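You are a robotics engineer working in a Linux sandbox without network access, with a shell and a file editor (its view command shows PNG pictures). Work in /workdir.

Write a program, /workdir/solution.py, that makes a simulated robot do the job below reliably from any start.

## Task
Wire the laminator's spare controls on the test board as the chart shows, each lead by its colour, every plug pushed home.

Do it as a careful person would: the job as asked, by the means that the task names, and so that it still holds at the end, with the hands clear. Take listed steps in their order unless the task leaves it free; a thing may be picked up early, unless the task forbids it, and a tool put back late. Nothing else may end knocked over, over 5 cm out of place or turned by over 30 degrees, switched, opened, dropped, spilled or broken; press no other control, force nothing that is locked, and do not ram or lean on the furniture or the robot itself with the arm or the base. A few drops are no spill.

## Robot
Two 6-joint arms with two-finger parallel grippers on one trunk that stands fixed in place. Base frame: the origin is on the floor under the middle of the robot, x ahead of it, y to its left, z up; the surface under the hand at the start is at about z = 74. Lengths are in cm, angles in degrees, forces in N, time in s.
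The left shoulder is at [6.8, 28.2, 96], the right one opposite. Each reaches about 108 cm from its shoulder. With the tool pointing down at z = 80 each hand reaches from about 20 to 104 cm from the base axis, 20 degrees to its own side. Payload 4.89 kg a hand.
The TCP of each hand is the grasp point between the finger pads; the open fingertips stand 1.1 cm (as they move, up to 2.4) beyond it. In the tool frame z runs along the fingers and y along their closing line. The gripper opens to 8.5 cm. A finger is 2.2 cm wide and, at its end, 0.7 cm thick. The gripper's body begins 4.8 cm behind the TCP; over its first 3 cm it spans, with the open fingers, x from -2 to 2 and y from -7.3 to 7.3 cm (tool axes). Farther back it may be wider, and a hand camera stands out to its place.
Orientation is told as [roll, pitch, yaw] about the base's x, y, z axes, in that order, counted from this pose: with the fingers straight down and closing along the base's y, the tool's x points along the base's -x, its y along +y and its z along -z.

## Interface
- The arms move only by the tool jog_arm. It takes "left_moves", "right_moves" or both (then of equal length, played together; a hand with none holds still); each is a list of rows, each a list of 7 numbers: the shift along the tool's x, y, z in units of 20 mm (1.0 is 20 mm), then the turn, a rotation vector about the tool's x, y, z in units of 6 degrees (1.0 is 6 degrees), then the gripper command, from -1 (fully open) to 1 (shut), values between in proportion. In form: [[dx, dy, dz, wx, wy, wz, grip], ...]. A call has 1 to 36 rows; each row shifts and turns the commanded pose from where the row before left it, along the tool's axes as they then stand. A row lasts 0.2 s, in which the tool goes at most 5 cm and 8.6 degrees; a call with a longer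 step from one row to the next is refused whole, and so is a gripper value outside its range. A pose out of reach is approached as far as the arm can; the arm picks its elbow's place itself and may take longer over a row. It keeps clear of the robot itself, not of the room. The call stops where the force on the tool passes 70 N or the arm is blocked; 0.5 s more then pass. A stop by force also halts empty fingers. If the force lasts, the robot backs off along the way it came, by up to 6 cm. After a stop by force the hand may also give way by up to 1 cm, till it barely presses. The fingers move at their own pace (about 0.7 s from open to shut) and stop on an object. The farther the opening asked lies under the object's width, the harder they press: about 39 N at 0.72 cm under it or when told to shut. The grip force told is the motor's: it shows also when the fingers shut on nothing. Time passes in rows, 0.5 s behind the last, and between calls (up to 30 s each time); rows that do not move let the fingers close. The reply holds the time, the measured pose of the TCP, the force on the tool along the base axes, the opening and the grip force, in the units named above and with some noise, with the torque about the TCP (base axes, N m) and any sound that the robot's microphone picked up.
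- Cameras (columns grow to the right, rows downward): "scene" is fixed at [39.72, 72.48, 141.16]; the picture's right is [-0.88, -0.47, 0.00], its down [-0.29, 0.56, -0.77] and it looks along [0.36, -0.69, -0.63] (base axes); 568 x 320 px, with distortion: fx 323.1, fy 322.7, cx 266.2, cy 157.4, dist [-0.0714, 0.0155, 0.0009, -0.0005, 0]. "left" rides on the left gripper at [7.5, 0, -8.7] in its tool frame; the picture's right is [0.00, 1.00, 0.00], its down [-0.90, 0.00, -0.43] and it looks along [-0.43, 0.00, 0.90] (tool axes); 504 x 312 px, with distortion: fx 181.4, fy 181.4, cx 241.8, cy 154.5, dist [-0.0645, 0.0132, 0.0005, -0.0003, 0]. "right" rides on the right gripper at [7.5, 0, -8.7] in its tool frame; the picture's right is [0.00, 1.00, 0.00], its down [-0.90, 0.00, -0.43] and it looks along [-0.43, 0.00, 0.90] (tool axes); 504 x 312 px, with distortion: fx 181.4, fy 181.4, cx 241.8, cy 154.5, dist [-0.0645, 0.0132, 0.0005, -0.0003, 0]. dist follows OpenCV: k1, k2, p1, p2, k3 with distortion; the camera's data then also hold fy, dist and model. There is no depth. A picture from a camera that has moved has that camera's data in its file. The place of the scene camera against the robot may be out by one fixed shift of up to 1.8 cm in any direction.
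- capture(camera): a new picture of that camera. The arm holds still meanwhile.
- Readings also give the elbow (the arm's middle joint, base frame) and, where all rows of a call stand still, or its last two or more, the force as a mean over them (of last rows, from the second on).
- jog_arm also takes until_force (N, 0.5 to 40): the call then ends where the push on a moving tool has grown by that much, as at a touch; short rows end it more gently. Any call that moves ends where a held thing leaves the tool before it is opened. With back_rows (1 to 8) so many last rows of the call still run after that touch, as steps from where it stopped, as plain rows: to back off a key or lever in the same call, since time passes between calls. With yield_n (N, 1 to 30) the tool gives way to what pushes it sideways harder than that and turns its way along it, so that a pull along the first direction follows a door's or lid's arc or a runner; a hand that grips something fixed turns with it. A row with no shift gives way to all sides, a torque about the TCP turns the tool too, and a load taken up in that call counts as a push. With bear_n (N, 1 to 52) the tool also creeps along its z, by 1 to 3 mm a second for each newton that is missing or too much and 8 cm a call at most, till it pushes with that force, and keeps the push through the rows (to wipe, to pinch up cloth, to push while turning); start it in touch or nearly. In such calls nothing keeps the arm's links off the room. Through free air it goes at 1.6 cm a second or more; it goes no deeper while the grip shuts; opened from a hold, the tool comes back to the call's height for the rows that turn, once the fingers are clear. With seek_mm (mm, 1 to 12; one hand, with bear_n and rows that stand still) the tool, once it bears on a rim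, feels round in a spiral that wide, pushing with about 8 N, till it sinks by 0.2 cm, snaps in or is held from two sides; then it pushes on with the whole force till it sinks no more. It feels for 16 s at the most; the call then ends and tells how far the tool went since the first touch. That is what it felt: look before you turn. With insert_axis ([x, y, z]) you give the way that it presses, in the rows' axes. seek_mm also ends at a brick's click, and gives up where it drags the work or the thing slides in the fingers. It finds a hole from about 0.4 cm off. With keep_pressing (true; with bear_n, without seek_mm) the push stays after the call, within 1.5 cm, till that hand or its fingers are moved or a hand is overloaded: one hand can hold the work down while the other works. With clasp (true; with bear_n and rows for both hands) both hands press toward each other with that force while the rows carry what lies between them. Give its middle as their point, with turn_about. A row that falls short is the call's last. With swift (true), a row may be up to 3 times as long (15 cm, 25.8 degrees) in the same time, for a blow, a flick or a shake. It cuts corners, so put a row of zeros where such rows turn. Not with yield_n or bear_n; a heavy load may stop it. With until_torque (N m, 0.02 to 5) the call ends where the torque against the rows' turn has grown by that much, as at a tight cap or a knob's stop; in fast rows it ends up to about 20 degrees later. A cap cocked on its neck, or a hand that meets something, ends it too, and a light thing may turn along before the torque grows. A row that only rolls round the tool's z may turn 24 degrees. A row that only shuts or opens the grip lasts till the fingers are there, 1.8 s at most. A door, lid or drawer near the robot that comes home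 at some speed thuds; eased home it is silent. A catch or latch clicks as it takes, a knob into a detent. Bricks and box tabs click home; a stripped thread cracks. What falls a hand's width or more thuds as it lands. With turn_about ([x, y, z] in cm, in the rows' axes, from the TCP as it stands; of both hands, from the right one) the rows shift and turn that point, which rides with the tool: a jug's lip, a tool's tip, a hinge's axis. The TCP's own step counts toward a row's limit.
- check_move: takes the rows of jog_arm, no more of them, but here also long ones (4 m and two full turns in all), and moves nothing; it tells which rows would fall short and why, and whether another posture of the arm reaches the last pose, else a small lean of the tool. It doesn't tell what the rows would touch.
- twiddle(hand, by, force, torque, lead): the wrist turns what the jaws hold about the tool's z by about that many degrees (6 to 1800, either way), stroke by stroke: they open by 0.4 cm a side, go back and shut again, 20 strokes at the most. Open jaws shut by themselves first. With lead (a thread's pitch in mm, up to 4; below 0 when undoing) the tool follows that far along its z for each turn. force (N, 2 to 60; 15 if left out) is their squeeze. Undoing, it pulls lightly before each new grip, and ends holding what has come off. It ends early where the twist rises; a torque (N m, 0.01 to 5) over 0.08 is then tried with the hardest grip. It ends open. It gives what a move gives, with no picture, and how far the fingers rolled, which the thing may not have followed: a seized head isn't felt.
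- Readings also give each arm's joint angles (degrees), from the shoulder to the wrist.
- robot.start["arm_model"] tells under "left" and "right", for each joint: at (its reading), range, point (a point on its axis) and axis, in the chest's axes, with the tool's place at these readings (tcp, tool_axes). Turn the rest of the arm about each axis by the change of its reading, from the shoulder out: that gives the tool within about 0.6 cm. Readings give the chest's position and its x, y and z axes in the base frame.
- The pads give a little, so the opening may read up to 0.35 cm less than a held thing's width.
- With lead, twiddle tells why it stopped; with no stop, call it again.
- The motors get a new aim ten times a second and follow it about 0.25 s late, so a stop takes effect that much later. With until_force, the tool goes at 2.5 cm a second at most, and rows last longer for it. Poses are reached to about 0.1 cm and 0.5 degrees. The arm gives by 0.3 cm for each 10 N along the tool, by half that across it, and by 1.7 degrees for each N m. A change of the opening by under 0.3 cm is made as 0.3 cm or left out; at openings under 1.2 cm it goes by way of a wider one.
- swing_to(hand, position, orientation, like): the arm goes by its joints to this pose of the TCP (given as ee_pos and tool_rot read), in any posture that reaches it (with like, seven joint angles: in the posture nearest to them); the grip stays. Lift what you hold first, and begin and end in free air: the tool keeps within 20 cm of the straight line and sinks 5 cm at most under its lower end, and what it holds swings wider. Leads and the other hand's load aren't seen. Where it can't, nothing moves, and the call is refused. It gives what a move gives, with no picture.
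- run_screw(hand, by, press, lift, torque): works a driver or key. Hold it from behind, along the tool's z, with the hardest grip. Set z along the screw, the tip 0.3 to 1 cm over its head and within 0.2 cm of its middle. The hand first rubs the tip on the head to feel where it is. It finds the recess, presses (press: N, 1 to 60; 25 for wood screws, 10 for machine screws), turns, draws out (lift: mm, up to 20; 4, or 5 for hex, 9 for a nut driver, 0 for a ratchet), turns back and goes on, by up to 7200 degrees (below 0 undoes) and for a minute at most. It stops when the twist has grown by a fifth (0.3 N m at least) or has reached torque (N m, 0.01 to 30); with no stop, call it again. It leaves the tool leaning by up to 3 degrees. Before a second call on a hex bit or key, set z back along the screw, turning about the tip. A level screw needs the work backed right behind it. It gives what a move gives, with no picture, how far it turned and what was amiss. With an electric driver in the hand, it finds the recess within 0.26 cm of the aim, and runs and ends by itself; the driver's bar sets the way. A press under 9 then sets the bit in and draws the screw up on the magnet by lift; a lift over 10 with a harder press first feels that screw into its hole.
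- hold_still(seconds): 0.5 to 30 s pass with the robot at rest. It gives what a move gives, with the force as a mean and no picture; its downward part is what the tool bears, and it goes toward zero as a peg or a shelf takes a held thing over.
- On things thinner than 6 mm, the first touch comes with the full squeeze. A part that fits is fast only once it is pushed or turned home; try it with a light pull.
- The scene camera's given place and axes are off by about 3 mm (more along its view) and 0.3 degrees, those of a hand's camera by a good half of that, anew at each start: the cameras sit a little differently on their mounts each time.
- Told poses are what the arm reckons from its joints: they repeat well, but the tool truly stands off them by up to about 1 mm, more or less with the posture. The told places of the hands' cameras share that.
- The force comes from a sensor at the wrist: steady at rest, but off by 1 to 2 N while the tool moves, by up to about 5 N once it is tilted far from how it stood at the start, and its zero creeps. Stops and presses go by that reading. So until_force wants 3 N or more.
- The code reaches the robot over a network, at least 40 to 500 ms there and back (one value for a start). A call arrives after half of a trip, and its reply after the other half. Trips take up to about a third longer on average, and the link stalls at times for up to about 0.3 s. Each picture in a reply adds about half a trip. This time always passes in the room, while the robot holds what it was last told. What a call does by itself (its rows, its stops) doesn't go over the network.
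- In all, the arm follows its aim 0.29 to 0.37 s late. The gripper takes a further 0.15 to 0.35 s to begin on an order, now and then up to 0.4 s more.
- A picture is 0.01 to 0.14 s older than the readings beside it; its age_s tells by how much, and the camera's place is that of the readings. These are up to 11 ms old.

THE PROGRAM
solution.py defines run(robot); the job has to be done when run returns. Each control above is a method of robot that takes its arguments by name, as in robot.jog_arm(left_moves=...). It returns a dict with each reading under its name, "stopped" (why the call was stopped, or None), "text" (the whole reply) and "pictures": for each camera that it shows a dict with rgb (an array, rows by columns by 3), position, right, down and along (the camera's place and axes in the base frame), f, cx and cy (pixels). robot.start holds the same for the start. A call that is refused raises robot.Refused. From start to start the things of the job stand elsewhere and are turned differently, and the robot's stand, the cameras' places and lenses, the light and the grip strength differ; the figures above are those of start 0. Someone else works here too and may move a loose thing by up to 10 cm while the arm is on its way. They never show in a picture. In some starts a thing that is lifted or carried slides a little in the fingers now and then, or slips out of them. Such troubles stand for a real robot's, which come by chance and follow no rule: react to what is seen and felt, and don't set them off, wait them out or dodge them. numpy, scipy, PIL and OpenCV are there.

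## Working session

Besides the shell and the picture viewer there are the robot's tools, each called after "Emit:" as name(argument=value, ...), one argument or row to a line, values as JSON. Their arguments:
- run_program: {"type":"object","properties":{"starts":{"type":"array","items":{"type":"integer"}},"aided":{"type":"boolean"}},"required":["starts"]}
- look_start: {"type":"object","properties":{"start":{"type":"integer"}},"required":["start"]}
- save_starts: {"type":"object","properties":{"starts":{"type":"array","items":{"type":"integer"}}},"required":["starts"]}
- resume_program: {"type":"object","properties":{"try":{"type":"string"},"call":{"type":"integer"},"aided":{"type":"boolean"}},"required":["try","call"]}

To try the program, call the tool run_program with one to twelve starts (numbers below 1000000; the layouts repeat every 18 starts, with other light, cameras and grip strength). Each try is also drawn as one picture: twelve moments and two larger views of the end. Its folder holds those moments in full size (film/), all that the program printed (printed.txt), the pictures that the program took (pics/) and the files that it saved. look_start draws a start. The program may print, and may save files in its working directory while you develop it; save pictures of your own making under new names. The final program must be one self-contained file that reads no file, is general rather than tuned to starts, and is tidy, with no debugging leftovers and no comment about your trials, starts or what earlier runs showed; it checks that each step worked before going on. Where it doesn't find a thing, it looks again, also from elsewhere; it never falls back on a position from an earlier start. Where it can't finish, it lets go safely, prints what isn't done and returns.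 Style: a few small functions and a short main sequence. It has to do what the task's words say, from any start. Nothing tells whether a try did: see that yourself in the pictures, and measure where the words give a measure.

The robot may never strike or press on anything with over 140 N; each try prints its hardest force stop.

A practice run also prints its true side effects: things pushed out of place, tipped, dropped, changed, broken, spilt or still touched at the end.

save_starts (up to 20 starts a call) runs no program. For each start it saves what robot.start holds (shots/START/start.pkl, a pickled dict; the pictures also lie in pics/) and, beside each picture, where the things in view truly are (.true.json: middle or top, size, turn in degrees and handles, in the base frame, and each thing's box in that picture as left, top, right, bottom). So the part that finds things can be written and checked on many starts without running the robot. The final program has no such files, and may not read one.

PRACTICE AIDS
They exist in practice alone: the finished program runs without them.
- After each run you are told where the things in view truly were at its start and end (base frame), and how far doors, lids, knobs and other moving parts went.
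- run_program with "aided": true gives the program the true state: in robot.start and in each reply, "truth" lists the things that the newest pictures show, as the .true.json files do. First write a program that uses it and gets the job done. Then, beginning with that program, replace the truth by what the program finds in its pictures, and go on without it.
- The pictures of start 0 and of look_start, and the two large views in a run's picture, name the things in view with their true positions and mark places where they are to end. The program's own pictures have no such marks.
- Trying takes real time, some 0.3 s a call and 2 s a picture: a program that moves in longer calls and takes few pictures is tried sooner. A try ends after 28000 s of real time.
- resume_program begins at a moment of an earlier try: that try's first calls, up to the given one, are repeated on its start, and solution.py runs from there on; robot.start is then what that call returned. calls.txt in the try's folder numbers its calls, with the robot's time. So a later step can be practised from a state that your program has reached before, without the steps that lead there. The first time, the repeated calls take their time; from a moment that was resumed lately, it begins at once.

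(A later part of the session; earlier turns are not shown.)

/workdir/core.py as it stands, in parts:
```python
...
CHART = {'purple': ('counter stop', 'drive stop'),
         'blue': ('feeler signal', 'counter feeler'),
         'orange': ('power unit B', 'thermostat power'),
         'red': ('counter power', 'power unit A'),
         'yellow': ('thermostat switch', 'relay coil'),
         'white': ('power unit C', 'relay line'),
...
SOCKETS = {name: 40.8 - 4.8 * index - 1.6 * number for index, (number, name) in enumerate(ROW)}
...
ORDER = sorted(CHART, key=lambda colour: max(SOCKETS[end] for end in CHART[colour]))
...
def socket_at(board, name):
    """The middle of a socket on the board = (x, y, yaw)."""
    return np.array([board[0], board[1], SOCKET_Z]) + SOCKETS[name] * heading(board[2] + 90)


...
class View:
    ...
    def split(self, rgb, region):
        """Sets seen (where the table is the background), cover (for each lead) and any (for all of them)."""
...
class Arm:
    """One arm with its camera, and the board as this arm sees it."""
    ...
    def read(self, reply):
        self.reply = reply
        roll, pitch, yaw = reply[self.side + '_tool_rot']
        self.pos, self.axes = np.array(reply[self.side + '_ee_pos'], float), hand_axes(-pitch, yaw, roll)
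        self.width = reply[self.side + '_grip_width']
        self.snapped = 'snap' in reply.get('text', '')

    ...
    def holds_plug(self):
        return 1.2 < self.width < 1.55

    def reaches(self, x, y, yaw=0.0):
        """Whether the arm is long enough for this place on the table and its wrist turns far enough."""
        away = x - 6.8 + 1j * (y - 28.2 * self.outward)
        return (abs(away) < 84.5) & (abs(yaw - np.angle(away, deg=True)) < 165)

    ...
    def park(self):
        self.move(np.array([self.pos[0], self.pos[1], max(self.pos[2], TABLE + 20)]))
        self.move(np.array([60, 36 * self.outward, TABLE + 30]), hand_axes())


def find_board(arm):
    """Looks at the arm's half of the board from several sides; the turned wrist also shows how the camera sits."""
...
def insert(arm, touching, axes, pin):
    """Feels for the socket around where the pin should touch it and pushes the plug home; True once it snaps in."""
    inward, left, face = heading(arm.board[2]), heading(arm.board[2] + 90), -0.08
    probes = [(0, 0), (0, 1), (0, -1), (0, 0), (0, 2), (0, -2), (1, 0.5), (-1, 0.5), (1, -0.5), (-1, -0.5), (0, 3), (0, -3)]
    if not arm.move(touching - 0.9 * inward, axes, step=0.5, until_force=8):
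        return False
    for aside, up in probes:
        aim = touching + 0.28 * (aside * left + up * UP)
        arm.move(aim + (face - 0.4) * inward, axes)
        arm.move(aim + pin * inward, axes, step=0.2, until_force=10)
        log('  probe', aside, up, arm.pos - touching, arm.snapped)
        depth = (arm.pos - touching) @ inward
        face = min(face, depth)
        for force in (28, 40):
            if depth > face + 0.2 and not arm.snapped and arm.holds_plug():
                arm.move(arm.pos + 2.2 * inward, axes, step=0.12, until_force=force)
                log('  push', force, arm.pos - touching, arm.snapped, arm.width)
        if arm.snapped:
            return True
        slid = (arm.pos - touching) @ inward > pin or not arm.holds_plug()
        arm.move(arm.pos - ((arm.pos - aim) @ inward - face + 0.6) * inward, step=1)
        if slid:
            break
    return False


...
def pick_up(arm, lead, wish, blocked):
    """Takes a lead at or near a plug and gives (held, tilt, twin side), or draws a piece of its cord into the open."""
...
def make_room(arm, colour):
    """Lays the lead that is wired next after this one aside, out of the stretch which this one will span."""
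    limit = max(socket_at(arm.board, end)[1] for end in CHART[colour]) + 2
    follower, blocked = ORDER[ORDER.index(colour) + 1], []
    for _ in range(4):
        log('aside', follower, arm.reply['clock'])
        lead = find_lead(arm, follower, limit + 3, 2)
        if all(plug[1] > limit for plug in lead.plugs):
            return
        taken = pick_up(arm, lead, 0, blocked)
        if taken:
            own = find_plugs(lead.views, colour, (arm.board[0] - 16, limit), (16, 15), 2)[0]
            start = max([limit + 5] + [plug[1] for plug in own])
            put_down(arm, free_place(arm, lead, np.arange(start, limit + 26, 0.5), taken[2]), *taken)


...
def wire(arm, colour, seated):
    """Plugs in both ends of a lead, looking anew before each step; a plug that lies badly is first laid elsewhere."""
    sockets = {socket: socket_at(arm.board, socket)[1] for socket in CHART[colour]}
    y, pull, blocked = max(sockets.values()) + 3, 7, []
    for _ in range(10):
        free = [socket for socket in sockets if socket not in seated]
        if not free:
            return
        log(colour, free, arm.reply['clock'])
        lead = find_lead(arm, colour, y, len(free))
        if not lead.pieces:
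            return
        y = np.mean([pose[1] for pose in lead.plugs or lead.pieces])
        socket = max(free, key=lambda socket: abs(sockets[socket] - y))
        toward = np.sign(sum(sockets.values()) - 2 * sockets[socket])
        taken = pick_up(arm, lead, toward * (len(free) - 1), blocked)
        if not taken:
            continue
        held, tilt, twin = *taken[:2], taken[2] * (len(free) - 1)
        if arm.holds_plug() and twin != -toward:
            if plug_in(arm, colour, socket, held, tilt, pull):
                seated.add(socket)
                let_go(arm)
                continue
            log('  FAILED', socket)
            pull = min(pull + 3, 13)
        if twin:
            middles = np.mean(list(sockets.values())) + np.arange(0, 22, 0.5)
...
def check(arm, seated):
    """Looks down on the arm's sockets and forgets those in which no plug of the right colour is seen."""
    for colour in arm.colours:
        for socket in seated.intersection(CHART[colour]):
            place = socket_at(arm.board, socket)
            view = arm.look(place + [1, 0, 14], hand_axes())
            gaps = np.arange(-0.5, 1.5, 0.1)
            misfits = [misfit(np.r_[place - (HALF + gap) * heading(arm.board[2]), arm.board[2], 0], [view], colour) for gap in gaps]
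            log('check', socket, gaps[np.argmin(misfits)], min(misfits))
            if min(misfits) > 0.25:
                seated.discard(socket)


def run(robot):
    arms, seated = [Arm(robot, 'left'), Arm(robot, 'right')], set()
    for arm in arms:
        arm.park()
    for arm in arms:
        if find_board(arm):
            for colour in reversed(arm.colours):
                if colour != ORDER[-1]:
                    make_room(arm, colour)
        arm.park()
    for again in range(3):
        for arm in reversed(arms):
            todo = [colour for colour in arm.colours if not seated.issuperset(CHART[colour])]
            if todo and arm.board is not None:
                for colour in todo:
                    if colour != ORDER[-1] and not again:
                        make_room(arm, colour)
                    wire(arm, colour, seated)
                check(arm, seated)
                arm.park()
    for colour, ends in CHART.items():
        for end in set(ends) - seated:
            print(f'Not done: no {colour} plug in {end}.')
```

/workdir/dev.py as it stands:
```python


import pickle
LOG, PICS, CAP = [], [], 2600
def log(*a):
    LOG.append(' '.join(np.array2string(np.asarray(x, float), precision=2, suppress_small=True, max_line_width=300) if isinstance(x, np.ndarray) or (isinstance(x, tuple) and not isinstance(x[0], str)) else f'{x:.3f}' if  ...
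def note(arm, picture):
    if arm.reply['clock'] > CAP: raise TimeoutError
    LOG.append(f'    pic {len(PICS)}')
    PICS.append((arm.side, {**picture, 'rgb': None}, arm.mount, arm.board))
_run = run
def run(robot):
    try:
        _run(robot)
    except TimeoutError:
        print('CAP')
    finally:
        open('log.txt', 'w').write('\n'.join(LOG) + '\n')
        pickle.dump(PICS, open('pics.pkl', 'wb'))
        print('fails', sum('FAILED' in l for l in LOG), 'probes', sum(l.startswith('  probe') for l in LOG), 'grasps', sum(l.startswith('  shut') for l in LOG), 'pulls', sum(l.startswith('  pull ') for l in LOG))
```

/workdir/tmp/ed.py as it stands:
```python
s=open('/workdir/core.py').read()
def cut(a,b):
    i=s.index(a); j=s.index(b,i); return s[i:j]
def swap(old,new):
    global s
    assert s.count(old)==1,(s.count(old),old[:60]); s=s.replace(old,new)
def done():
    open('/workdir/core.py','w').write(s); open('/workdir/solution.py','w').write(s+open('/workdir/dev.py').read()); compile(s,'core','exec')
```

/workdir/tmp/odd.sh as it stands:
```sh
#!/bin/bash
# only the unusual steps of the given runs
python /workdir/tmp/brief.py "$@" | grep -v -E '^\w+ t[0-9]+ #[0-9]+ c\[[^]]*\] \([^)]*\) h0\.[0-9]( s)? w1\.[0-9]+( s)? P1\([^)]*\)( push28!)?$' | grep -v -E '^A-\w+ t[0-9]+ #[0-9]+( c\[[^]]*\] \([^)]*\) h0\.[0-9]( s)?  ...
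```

```bash
cd /workdir && ls runs | tail -15 && grep -n -E 'probe|push|board|FAILED|plug |shut|^[a-z]' runs/015_start50/log.txt | head -150
```

```text
013_start7
014_start3
014_start7
015_start36
015_start40
015_start42
015_start43
015_start45
015_start46
015_start48
015_start49
015_start50
015_start51
015_start52
015_start53
5:board [86.76  1.05 -0.37  0.36 -0.07 -0.39 -0.09  0.19  0.09] 25 0.041
6:aside blue 16.900
23:  plug [70.22 30.78 74.81 17.54  0.45] 0.009 0.018
25:  shut 1.360
35:aside blue 94.600
46:aside purple 99.500
57:aside red 104.800
74:  plug [82.    9.86 74.9  -0.78  0.86] 0.010 0.001
76:  shut 1.360
86:aside red 178.000
101:board [87.02  1.04 -0.11  0.17  0.01 -0.24  0.1   0.02 -0.01] 25 0.027
102:aside orange 198.900
113:aside white 206.300
130:  plug [ 76.   -13.99  74.96 -20.79   0.47] 0.013 0.021
132:  shut 1.400
142:aside white 287.300
153:aside yellow 292.200
164:aside green 297.800
181:  plug [ 80.81 -36.73  74.82   6.82   0.18] 0.010 0.007
183:  shut 1.400
193:aside green 373.500
204:aside green 381.900
215:black ['relay load', 'heater power'] 387.600
232:  plug [ 79.91 -29.32  74.64  16.29  -1.94] 0.030 0.016
234:  shut 1.400
236:  probe 0 0 [ 0.58  0.02 -0.02] False
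238:  push 28 [ 1.44  0.02 -0.11] True 1.400
239:black ['relay load'] 432.700
255:  plug [ 78.52 -24.11  74.66  45.21  -1.56] 0.033 0.045
257:  shut 1.360
259:  probe 0 0 [ 0.57 -0.02  0.01] False
261:  push 28 [ 1.   -0.01 -0.02] True 1.360
262:aside yellow 475.900
273:green ['thermostat probe', 'heater probe'] 482.000
290:  plug [ 75.99 -18.25  74.77 -10.83   0.81] 0.009 0.011
292:  shut 1.400
294:  probe 0 0 [ 0.99 -0.    0.03] False
296:  push 28 [ 1.57  0.01 -0.03] True 1.400
297:green ['thermostat probe'] 529.300
313:  plug [ 77.44 -13.52  74.81  59.8    0.13] 0.011 0.060
315:  shut 1.400
317:  probe 0 0 [ 0.78 -0.06 -0.01] False
319:  push 28 [ 1.43 -0.05 -0.01] True 1.360
320:aside white 573.200
331:yellow ['thermostat switch', 'relay coil'] 579.000
348:  plug [81.67 -5.73 74.79  6.11  2.17] 0.014 0.006
350:  shut 1.400
352:  probe 0 0 [ 0.84 -0.02 -0.02] False
354:  push 28 [ 1.71 -0.02 -0.15] True 1.400
355:yellow ['thermostat switch'] 627.800
371:  plug [79.82 -4.12 74.81 52.74  1.41] 0.014 0.053
373:  shut 1.360
375:  probe 0 0 [ 0.83 -0.05 -0.04] False
377:  push 28 [ 1.46 -0.06 -0.01] True 1.360
378:aside orange 668.200
389:white ['power unit C', 'relay line'] 672.900
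406:  plug [69.43 17.79 74.92 -1.15 -0.74] 0.018 0.096
408:  shut 1.400
410:  probe 0 0 [ 0.3  -0.01  0.03] False
412:  push 28 [ 1.16 -0.01 -0.11] True 1.400
413:white ['power unit C'] 728.500
429:  plug [70.94 11.26 75.02 99.82 -3.74] 0.038 1.149
431:  shut 1.360
433:  probe 0 0 [ 0.29 -0.07 -0.  ] False
435:  push 28 [ 0.85 -0.05  0.06] True 1.360
437:check relay load -0.200 0.043
439:check heater power -0.300 0.059
441:check thermostat probe 0.100 0.037
443:check heater probe -0.000 0.052
445:check thermostat switch 0.200 0.043
447:check relay coil 0.200 0.051
449:check power unit C -0.000 0.062
451:check relay line 0.100 0.041
452:aside red 189.100
463:orange ['power unit B', 'thermostat power'] 805.000
481:orange ['power unit B', 'thermostat power'] 871.000
498:  plug [71.29  4.66 74.88  8.4   1.31] 0.015 1.409
500:  shut 1.400
502:  probe 0 0 [ 0.38 -0.13 -0.07] False
504:  push 28 [ 1.38 -0.17 -0.13] True 1.400
505:orange ['power unit B'] 916.500
521:  plug [73.5   8.41 74.9  49.15  1.49] 0.019 0.601
523:  shut 1.360
525:  probe 0 0 [ 0.43 -0.15  0.01] False
527:  push 28 [ 1.06 -0.23 -0.05] True 1.400
528:aside purple 959.700
539:red ['counter power', 'power unit A'] 965.600
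556:  plug [76.51 22.12 74.83 20.24  0.4 ] 0.014 0.020
558:  shut 1.400
560:  probe 0 0 [ 0.53 -0.23 -0.04] False
562:  push 28 [ 1.08 -0.28 -0.06] True 1.360
563:red ['power unit A'] 1009.100
579:  plug [ 76.81  10.87  74.79 -46.38   1.48] 0.010 0.046
581:  shut 1.400
583:  probe 0 0 [ 0.25 -0.16 -0.05] False
585:  push 28 [ 1.27 -0.21 -0.19] True 1.400
586:aside blue 1051.900
597:purple ['counter stop', 'drive stop'] 1057.100
614:  plug [79.65 37.72 74.84 19.33  0.71] 0.010 0.019
616:  shut 1.400
618:  probe 0 0 [-0.03  0.03  0.01] False
620:  probe 0 1 [-0.04  0.05  0.28] False
622:  probe 0 -1 [-0.04 -0.01 -0.28] False
624:  probe 0 0 [-0.02 -0.07  0.05] False
626:  probe 0 2 [-0.01  0.01  0.52] False
628:  probe 0 -2 [-0.03  0.03 -0.57] False
630:  probe 1 0.500 [-0.01  0.27  0.16] False
632:  probe -1 0.500 [ 1.07 -0.26 -0.  ] False
634:  push 28 [ 1.64 -0.29 -0.03] True 1.360
635:purple ['counter stop'] 1135.200
651:  plug [77.37 40.09 74.87 62.65  0.41] 0.011 0.063
653:  shut 1.400
655:  probe 0 0 [-0.02  0.04 -0.06] False
657:  probe 0 1 [0.  0.  0.3] False
659:  probe 0 -1 [ 0.   -0.07 -0.31] False
661:  probe 0 0 [-0.02  0.02 -0.07] False
663:  probe 0 2 [-0.02 -0.04  0.58] False
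665:  probe 0 -2 [ 0.02  0.02 -0.57] False
667:  probe 1 0.500 [0.02 0.27 0.1 ] False
669:  probe -1 0.500 [ 1.09 -0.31  0.  ] False
671:  push 28 [ 1.57 -0.3   0.  ] True 1.400
672:blue ['feeler signal', 'counter feeler'] 1205.400
689:  plug [ 75.15  49.31  74.83 -11.57   0.29] 0.010 0.012
691:  shut 1.360
693:  probe 0 0 [-0.11  0.02  0.03] False
695:  probe 0 1 [-0.08 -0.01  0.32] False
697:  probe 0 -1 [-0.11 -0.05 -0.28] False
699:  probe 0 0 [-0.09  0.    0.  ] False
701:  probe 0 2 [-0.1  -0.03  0.54] False
703:  probe 0 -2 [-0.12 -0.05 -0.6 ] False
705:  probe 1 0.500 [-0.09  0.3   0.16] False
707:  probe -1 0.500 [-0.15 -0.25  0.13] False
709:  probe 1 -0.500 [-0.14  0.28 -0.17] False
711:  probe -1 -0.500 [ 0.39 -0.31 -0.16] False
713:  push 28 [ 0.79 -0.29 -0.08] False 1.360
714:  push 40 [ 1.93 -0.27  0.  ] False 1.360
715:  FAILED counter feeler
719:blue ['feeler signal', 'counter feeler'] 1331.700
736:  plug [74.6  41.13 74.85 11.7   0.33] 0.009 0.012
738:  shut 1.360
740:  probe 0 0 [-0.14 -0.09 -0.01] False
742:  probe 0 1 [-0.17  0.    0.25] False
744:  probe 0 -1 [-0.16 -0.03 -0.24] False
746:  probe 0 0 [-0.14 -0.05  0.02] False
748:  probe 0 2 [-0.14  0.02  0.56] False
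750:  probe 0 -2 [-0.15 -0.03 -0.54] False
752:  probe 1 0.500 [-0.17  0.22  0.13] False
754:  probe -1 0.500 [ 0.88 -0.32  0.07] False
756:  push 28 [ 1.95 -0.33  0.14] True 1.360
757:blue ['counter feeler'] 1401.200
```

```bash
cd /workdir && bash tmp/odd.sh 015_start45 | cut -c1-260; python - <<'E'
import re,glob,numpy as np
for d in sorted(glob.glob('/workdir/runs/015_start*')):
    L=open(d+'/log.txt').read().split('\n')
    print(d[-7:], [l[6:] for l in L if l.startswith('board')])
    out=[]
    for l in L:
        m=re.match(r'  push \d+ \[(.*)\] True',l)
        if m: out.append(np.array(m.group(1).split(),float))
    o=np.array(out)
    print('   y',' '.join(f'{v:5.2f}' for v in o[:,1]))
    print('   z',' '.join(f'{v:5.2f}' for v in o[:,2]))
E
```

```text
===== 015_start45
whi2 t739 #101 c[0.8] (72,7 z1.3 y10 p3) h1.2 w1.40 s P1(0,0 d0.38) push28!
whi1 t799 #107 CORD4[1.5]@(71,0 y83) pw0.24 to(77,-6 y0 r4.3) laid
whi1 t837 #110 c[0.1] (76,-4 z0.9 y43 p0) h0.0 w1.36 P1(0,0 d0.61) push28! checks -0.3/.05 -0.3/.05 -0.1/.06 0.1/.03 0.1/.04 0.2/.04 -0.0/.05 0.1/.04
ora2 t919 #127 CORD9[1.8]@(74,10 y69) pw0.24 to(77,13 y0 r6.7) laid
pur2 t1203 #160 c[1.5] (81,37 z0.9 y50 p3) h0.4 w1.40 to(77,36 y0 r6.7) s s LAID[-0.07, -0.07, 1.17]
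pur2 t1278 #166 CORD6[1.4]@(71,37 y-3) pw0.29 to(74,35 y0 r6.5) laid
pur2 t1350 #169 CORD6[1.4]@(68,35 y1) pw0.29 to(77,36 y0 r6.7) s laid
pur2 t1421 #172 CORD7[1.5]@(70,36 y-1) pw0.29 to(77,36 y0 r6.7) laid
pur2 t1489 #175 c[1.3] (76,33 z0.9 y-41 p0) h0.0 w1.36 to(77,39 y0 r6.6) laid
pur2 t1561 #181 c[1.2] (77,39 z0.8 y-13 p1) h0.0 w1.36 to(77,36 y0 r6.7) laid
pur2 t1634 #187 c[1.3] (77,36 z0.8 y-14 p-3) h0.0 w1.36 to(75,39 y0 r6.5) laid
pur2 t1705 #193 c[1.1] (75,39 z0.8 y-17 p0) h0.0 w1.40 to(77,40 y0 r6.6) laid
pur2 t1776 #199 CORD7[1.6]@(70,41 y20) pw0.20 to(75,36 y20 r6.4) laid
pur2 t1847 #202 c[1.3] (72,39 z1.2 y60 p-21) h0.1 w1.40 to(77,36 y0 r6.7) laid
blu1 t1970 #214 c[0.1] (78,54 z0.8 y51 p-0) h0.1 w1.40 s P1(0,0 d0.90) push28! checks 0.1/.05 0.2/.04 0.1/.03 0.1/.03 -0.0/.03 -0.0/.03
pur2 t2036 #226 CORD9[1.9]@(70,43 y-21) pw0.24 to(77,46 y0 r4.6) laid
pur2 t2104 #229 c[0.3] (63,36 z0.8 y-55 p1) h0.1 w1.40 s P3(0,-1 d0.85) push28!
pur1 t2167 #235 c[0.7] (71,41 z1.3 y145 p-22) h0.7 w1.40 s P1(0,0 d1.13) push28! checks 0.1/.05 0.2/.04 0.1/.04 0.1/.03 0.1/.03 0.1/.03 0.1/.03 -0.0/.04
start36 ['[86.78  0.87 -0.14  0.11 -0.07 -0.2   0.04 -0.03  0.16] 22 0.026', '[87.09  1.   -0.07  0.19 -0.17 -0.23  0.04 -0.03  0.01] 23 0.031']
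   y  0.09  0.05  0.09  0.03  0.08  0.02  0.05 -0.01  0.05  0.03  0.03 -0.02 -0.01 -0.02 -0.05 -0.06
   z -0.16 -0.03 -0.11  0.03 -0.12 -0.04 -0.02  0.03 -0.01 -0.01 -0.01 -0.01 -0.51 -0.01  0.03  0.00
start40 ['[86.93  0.78 -0.01 -0.06 -0.05 -0.23 -0.02 -0.24 -0.15] 25 0.030', '[86.9   0.95  0.14  0.03  0.26 -0.37  0.21 -0.09  0.04] 25 0.021']
   y  0.08  0.07  0.09  0.04  0.09  0.04  0.07 -0.00  0.12  0.08  0.11  0.04  0.07  0.05  0.05  0.02
   z -0.05 -0.01 -0.08 -0.06 -0.04 -0.07 -0.09 -0.01 -0.02  0.00 -0.01 -0.01 -0.07  0.06 -0.10  0.02
start42 ['[87.12  1.02  0.13 -0.13 -0.16  0.36 -0.06 -0.02  0.03] 21 0.024', '[86.97  0.98  0.06  0.09  0.14 -0.17  0.14  0.04  0.01] 24 0.015']
   y  0.06  0.06  0.07  0.00  0.04  0.02  0.03  0.00  0.07  0.02  0.02 -0.03  0.00 -0.04 -0.04 -0.04
   z -0.09 -0.02 -0.19  0.01 -0.11 -0.04 -0.11  0.02 -0.04 -0.03 -0.08 -0.02 -0.04  0.01 -0.06 -0.04
start43 ['[87.02  1.01  0.05 -0.02 -0.08 -0.04  0.02  0.07  0.22] 25 0.026', '[87.    0.95 -0.04  0.16  0.   -0.07  0.12  0.01  0.07] 24 0.014']
   y  0.04  0.00  0.03 -0.03  0.01 -0.01  0.00 -0.03 -0.01 -0.04 -0.02 -0.07 -0.06 -0.07 -0.07 -0.12
   z -0.14 -0.02 -0.13 -0.02 -0.15 -0.09 -0.02  0.15 -0.05 -0.06 -0.17 -0.04 -0.16 -0.05 -0.17 -0.01
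start45 ['[86.95  0.93 -0.   -0.12  0.05 -0.03 -0.01 -0.01 -0.03] 27 0.031', '[86.95  0.95  0.03  0.09  0.11 -0.12  0.05  0.05 -0.06] 23 0.022']
   y  0.08  0.05  0.08  0.03  0.05  0.04  0.07  0.02  0.03  0.02  0.04 -0.02 -0.04 -0.05 -0.01  0.01
   z -0.10 -0.01 -0.19 -0.04 -0.08 -0.03 -0.11 -0.09  0.02  0.02 -0.22 -0.02 -0.06 -0.16 -0.28  0.06
start46 ['[86.98  1.05  0.08  0.13  0.09  0.29  0.16 -0.12 -0.06] 27 0.026', '[87.01  0.98  0.07  0.01 -0.04 -0.18  0.16  0.06  0.01] 24 0.017']
   y  0.09  0.05  0.10  0.10  0.05  0.07  0.01 -0.01 -0.04 -0.08 -0.03 -0.05 -0.09 -0.09 -0.11
   z -0.01 -0.05 -0.07 -0.11 -0.01 -0.12 -0.00 -0.12 -0.01 -0.03 -0.03 -0.01 -0.02 -0.08 -0.04
start48 ['[86.96  0.93 -0.02 -0.07  0.12 -0.06  0.05 -0.01 -0.07] 28 0.024', '[87.    0.85  0.05  0.   -0.04 -0.11  0.19 -0.09 -0.05] 24 0.027']
   y  0.13  0.07  0.15  0.08  0.08  0.07  0.10  0.03  0.10  0.05  0.06 -0.01  0.01  0.01 -0.02 -0.08
   z -0.18 -0.04 -0.17 -0.15 -0.20 -0.07 -0.10 -0.03 -0.03 -0.02 -0.11 -0.03 -0.19 -0.12 -0.11 -0.18
start49 ['[86.95  0.92 -0.1  -0.08 -0.04  0.28  0.1   0.02 -0.08] 26 0.028', '[86.88  1.    0.09 -0.03  0.03 -0.45  0.08 -0.01 -0.05] 24 0.055']
   y  0.10  0.05  0.09  0.02  0.05  0.02  0.07 -0.02  0.01 -0.02 -0.01 -0.07 -0.04 -0.09 -0.08 -0.11
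   z -0.14  0.02 -0.13 -0.06 -0.09 -0.08 -0.16 -0.17 -0.02  0.02 -0.12  0.01  0.00 -0.01 -0.03 -0.03
start50 ['[86.76  1.05 -0.37  0.36 -0.07 -0.39 -0.09  0.19  0.09] 25 0.041', '[87.02  1.04 -0.11  0.17  0.01 -0.24  0.1   0.02 -0.01] 25 0.027']
   y  0.02 -0.01  0.01 -0.05 -0.02 -0.06 -0.01 -0.05 -0.17 -0.23 -0.28 -0.21 -0.29 -0.30 -0.33 -0.27
   z -0.11 -0.02 -0.03 -0.01 -0.15 -0.01 -0.11  0.06 -0.13 -0.05 -0.06 -0.19 -0.03  0.00  0.14 -0.00
start51 ['[86.95  0.97 -0.08  0.05 -0.1  -0.04 -0.   -0.03 -0.05] 25 0.029', '[86.96  1.13  0.02  0.06  0.07 -0.1   0.25  0.07  0.23] 24 0.020']
   y  0.04  0.01  0.02 -0.01  0.02 -0.01  0.04 -0.04 -0.04 -0.04 -0.07 -0.10 -0.08 -0.09 -0.09 -0.12
   z -0.07  0.01 -0.09 -0.02 -0.20 -0.04 -0.08 -0.02 -0.04 -0.06 -0.11  0.00 -0.17 -0.02 -0.06 -0.06
start52 ['[87.01  0.81  0.02  0.   -0.11 -0.15 -0.02 -0.21  0.08] 19 0.024', '[87.03  0.94 -0.05  0.1  -0.07  0.02  0.07  0.09  0.02] 23 0.030']
   y  0.07  0.05  0.06  0.03  0.05  0.05  0.06  0.02  0.03  0.01  0.04 -0.02 -0.00 -0.02 -0.00 -0.05
   z -0.03  0.03 -0.04 -0.03 -0.10  0.00 -0.05  0.02 -0.03  0.00 -0.05 -0.06 -0.00 -0.03 -0.10  0.02
start53 ['[86.98  0.9  -0.06 -0.22 -0.05 -0.03  0.04 -0.01 -0.22] 26 0.039', '[87.11  1.03 -0.13  0.09  0.2  -0.38  0.07  0.31  0.15] 22 0.029']
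   y -0.03 -0.06 -0.05 -0.10 -0.04 -0.08 -0.04 -0.09  0.05  0.02  0.04 -0.01  0.01 -0.03 -0.01 -0.05
   z -0.04  0.00 -0.11 -0.00 -0.09 -0.02 -0.02  0.00 -0.09 -0.01 -0.13 -0.04 -0.15 -0.02 -0.02 -0.04
```

```bash
cd /workdir/tmp && python - <<'E'
from ed import *
swap('''        if arm.snapped:
            return True
        slid''','''        if arm.snapped:
            arm.recentre(0.6 * (arm.pos - touching) @ left)
            return True
        slid''')
swap('''    def reaches(self, x, y, yaw=0.0):''','''    def recentre(self, aside):
        """Takes into account that things lie this much farther left than the camera shows them."""
        self.board[1] += aside
        self.mount[0] += aside

    def reaches(self, x, y, yaw=0.0):''')
swap('''    y, pull, blocked = max(sockets.values()) + 3, 7, []
    for _ in range(10):''','''    y, pull, blocked = max(sockets.values()) + 3, 7, []
    for attempt in range(10):''')
swap('''        taken = pick_up(arm, lead, toward * (len(free) - 1), blocked)
''','''        # The first plug should have its twin on the side of the other socket; a twisted lead may never allow that.
        wish = toward if len(free) == 2 and attempt < 3 else 0
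        taken = pick_up(arm, lead, wish, blocked)
''')
swap("if arm.holds_plug() and twin != -toward:","if arm.holds_plug() and twin * wish >= 0:")
old=cut("def run(robot):","    for colour, ends in CHART.items():\n        for end in set(ends) - seated")
swap(old,'''def prepare(arm):
    """Finds the board and spreads out the leads that this arm will meet."""
    if find_board(arm):
        for colour in reversed(arm.colours):
            make_room(arm, colour)
    arm.park()


def wire_all(arm, seated, first_round):
    for colour in arm.colours:
        if not seated.issuperset(CHART[colour]):
            if first_round:
                make_room(arm, colour)
            wire(arm, colour, seated)
    arm.park()


def run(robot):
    arms, seated = [Arm(robot, 'left'), Arm(robot, 'right')], set()
    for arm in arms:
        arm.park()
    for arm in arms:
        prepare(arm)
    arms = [arm for arm in arms if arm.board is not None]
    for again in range(3):
        for arm in reversed(arms):
            wire_all(arm, seated, not again)
        for arm in arms:
            check(arm, seated)
        if seated == set(SOCKETS):
            return
''')
swap('''    limit = max(socket_at(arm.board, end)[1] for end in CHART[colour]) + 2
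    follower,''','''    if colour == ORDER[-1]:
        return
    limit = max(socket_at(arm.board, end)[1] for end in CHART[colour]) + 2
    follower,''')
swap('''                seated.discard(socket)
''','''                seated.discard(socket)
    arm.park()
''')
done()
E
cd /workdir && sed -n '/^def check/,$p' core.py && bash tmp/odd.sh 015_start48 015_start36 | cut -c1-220 && python tmp/brief.py 015_start48 | tail -22 | cut -c1-200
```

```text
def check(arm, seated):
    """Looks down on the arm's sockets and forgets those in which no plug of the right colour is seen."""
    for colour in arm.colours:
        for socket in seated.intersection(CHART[colour]):
            place = socket_at(arm.board, socket)
            view = arm.look(place + [1, 0, 14], hand_axes())
            gaps = np.arange(-0.5, 1.5, 0.1)
            misfits = [misfit(np.r_[place - (HALF + gap) * heading(arm.board[2]), arm.board[2], 0], [view], colour) for gap in gaps]
            log('check', socket, gaps[np.argmin(misfits)], min(misfits))
            if min(misfits) > 0.25:
                seated.discard(socket)
    arm.park()


def prepare(arm):
    """Finds the board and spreads out the leads that this arm will meet."""
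    if find_board(arm):
        for colour in reversed(arm.colours):
            make_room(arm, colour)
    arm.park()


def wire_all(arm, seated, first_round):
    for colour in arm.colours:
        if not seated.issuperset(CHART[colour]):
            if first_round:
                make_room(arm, colour)
            wire(arm, colour, seated)
    arm.park()


def run(robot):
    arms, seated = [Arm(robot, 'left'), Arm(robot, 'right')], set()
    for arm in arms:
        arm.park()
    for arm in arms:
        prepare(arm)
    arms = [arm for arm in arms if arm.board is not None]
    for again in range(3):
        for arm in reversed(arms):
            wire_all(arm, seated, not again)
        for arm in arms:
            check(arm, seated)
        if seated == set(SOCKETS):
            return
    for colour, ends in CHART.items():
        for end in set(ends) - seated:
            print(f'Not done: no {colour} plug in {end}.')
===== 015_start48
yel1 t621 #92 c[0.6] (82,-6 z0.7 y43 p2) h20.0
yel1 t633 #98 c[1.8] (82,-6 z0.8 y43 p3) h20.0
yel1 t646 #104 CORD4[1.8]@(79,-9 y48) pw0.29 to(77,-10 y0 r4.3) laid
whi1 t782 #122 CORD4[4.1]@(70,5 y102) pw0.25 to(77,-7 y0 r4.3) laid
whi1 t821 #125 c[2.8] (76,-5 z0.8 y43 p0) h0.0 w1.37 s P1(0,0 d0.56) push28! checks -0.5/.07 -0.3/.05 -0.0/.03 -0.0/.04 0.2/.05 0.2/.05 -0.0/.05 -0.1/.04
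blu1 t1206 #190 c[0.1] (77,52 z0.8 y49 p-0) h0.0 w1.41 s P1(0,0 d0.97) push28! checks 0.2/.03 0.1/.04 0.1/.03 0.1/.03 0.1/.03 0.1/.03 0.1/.03 -0.0/.03
===== 015_start36
whi1 t760 #113 CORD4[1.4]@(75,6 y90) pw0.28 to(77,-6 y0 r4.3) laid
whi1 t794 #116 c[2.3] (76,-3 z0.8 y42 p-1) h0.0 w1.36 s P1(0,0 d0.30) push28! checks -0.3/.05 -0.3/.05 -0.1/.05 -0.0/.04 0.2/.04 0.2/.04 0.1/.05 0.1/.04
pur2 t1046 #163 c[0.0] (73,38 z0.9 y-14 p1) h0.0 w1.40 s P6(0,-2 d0.47) push28:0.63 s push40!
blu1 t1201 #181 c[0.2] (78,55 z0.8 y53 p-1) h0.1 w1.40 s P1(0,0 d0.82) push28! checks 0.2/.04 0.2/.06 0.1/.04 0.1/.04 0.1/.04 0.1/.03 0.1/.05 0.1/.04
gre1 t527 #77 c[0.3] (77,-13 z0.7 y64 p-1) h0.1 w1.41 s P1(0,0 d0.86) push28!
A-whi t567 #83
yel2 t572 #86 c[0.4] (79,-4 z0.7 y-58 p3) h0.1 w1.41 s P1(0,0 d0.85) push28!
yel1 t621 #92 c[0.6] (82,-6 z0.7 y43 p2) h20.0
yel1 t633 #98 c[1.8] (82,-6 z0.8 y43 p3) h20.0
yel1 t646 #104 CORD4[1.8]@(79,-9 y48) pw0.29 to(77,-10 y0 r4.3) laid
yel1 t681 #107 c[0.1] (76,-8 z0.6 y46 p1) h0.0 w1.37 s P1(0,0 d0.84) push28!
A-ora t723 #113
whi2 t728 #116 c[0.5] (72,18 z0.8 y3 p-1) h0.6 w1.41 s P1(0,0 d0.58) push28!
whi1 t782 #122 CORD4[4.1]@(70,5 y102) pw0.25 to(77,-7 y0 r4.3) laid
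whi1 t821 #125 c[2.8] (76,-5 z0.8 y43 p0) h0.0 w1.37 s P1(0,0 d0.56) push28! checks -0.5/.07 -0.3/.05 -0.0/.03 -0.0/.04 0.2/.05 0.2/.05 -0.0/.05 -0.1/.04
A-red t191 #139
ora2 t891 #142 c[0.3] (81,14 z0.8 y58 p3) h0.1 w1.41 s P1(0,0 d0.32) push28!
ora1 t936 #148 c[0.3] (76,16 z0.7 y62 p1) h0.1 w1.41 s P1(0,0 d0.37) push28!
A-pur t977 #154
red2 t981 #157 c[0.0] (78,23 z0.8 y13 p1) h0.0 w1.41 s P1(0,0 d0.34) push28!
red1 t1026 #163 c[0.1] (77,30 z0.7 y53 p0) h0.1 w1.41 s P1(0,0 d0.36) push28!
A-blu t1068 #169
pur2 t1072 #172 c[0.0] (78,34 z0.8 y15 p1) h0.0 w1.41 s P1(0,0 d1.05) push28!
pur1 t1120 #178 c[0.4] (75,40 z0.7 y70 p0) h0.1 w1.37 P1(0,0 d1.10) push28!
blu2 t1163 #184 c[0.0] (77,46 z0.8 y4 p-1) h0.0 w1.41 s P1(0,0 d1.11) push28!
blu1 t1206 #190 c[0.1] (77,52 z0.8 y49 p-0) h0.0 w1.41 s P1(0,0 d0.97) push28! checks 0.2/.03 0.1/.04 0.1/.03 0.1/.03 0.1/.03 0.1/.03 0.1/.03 -0.0/.03
```

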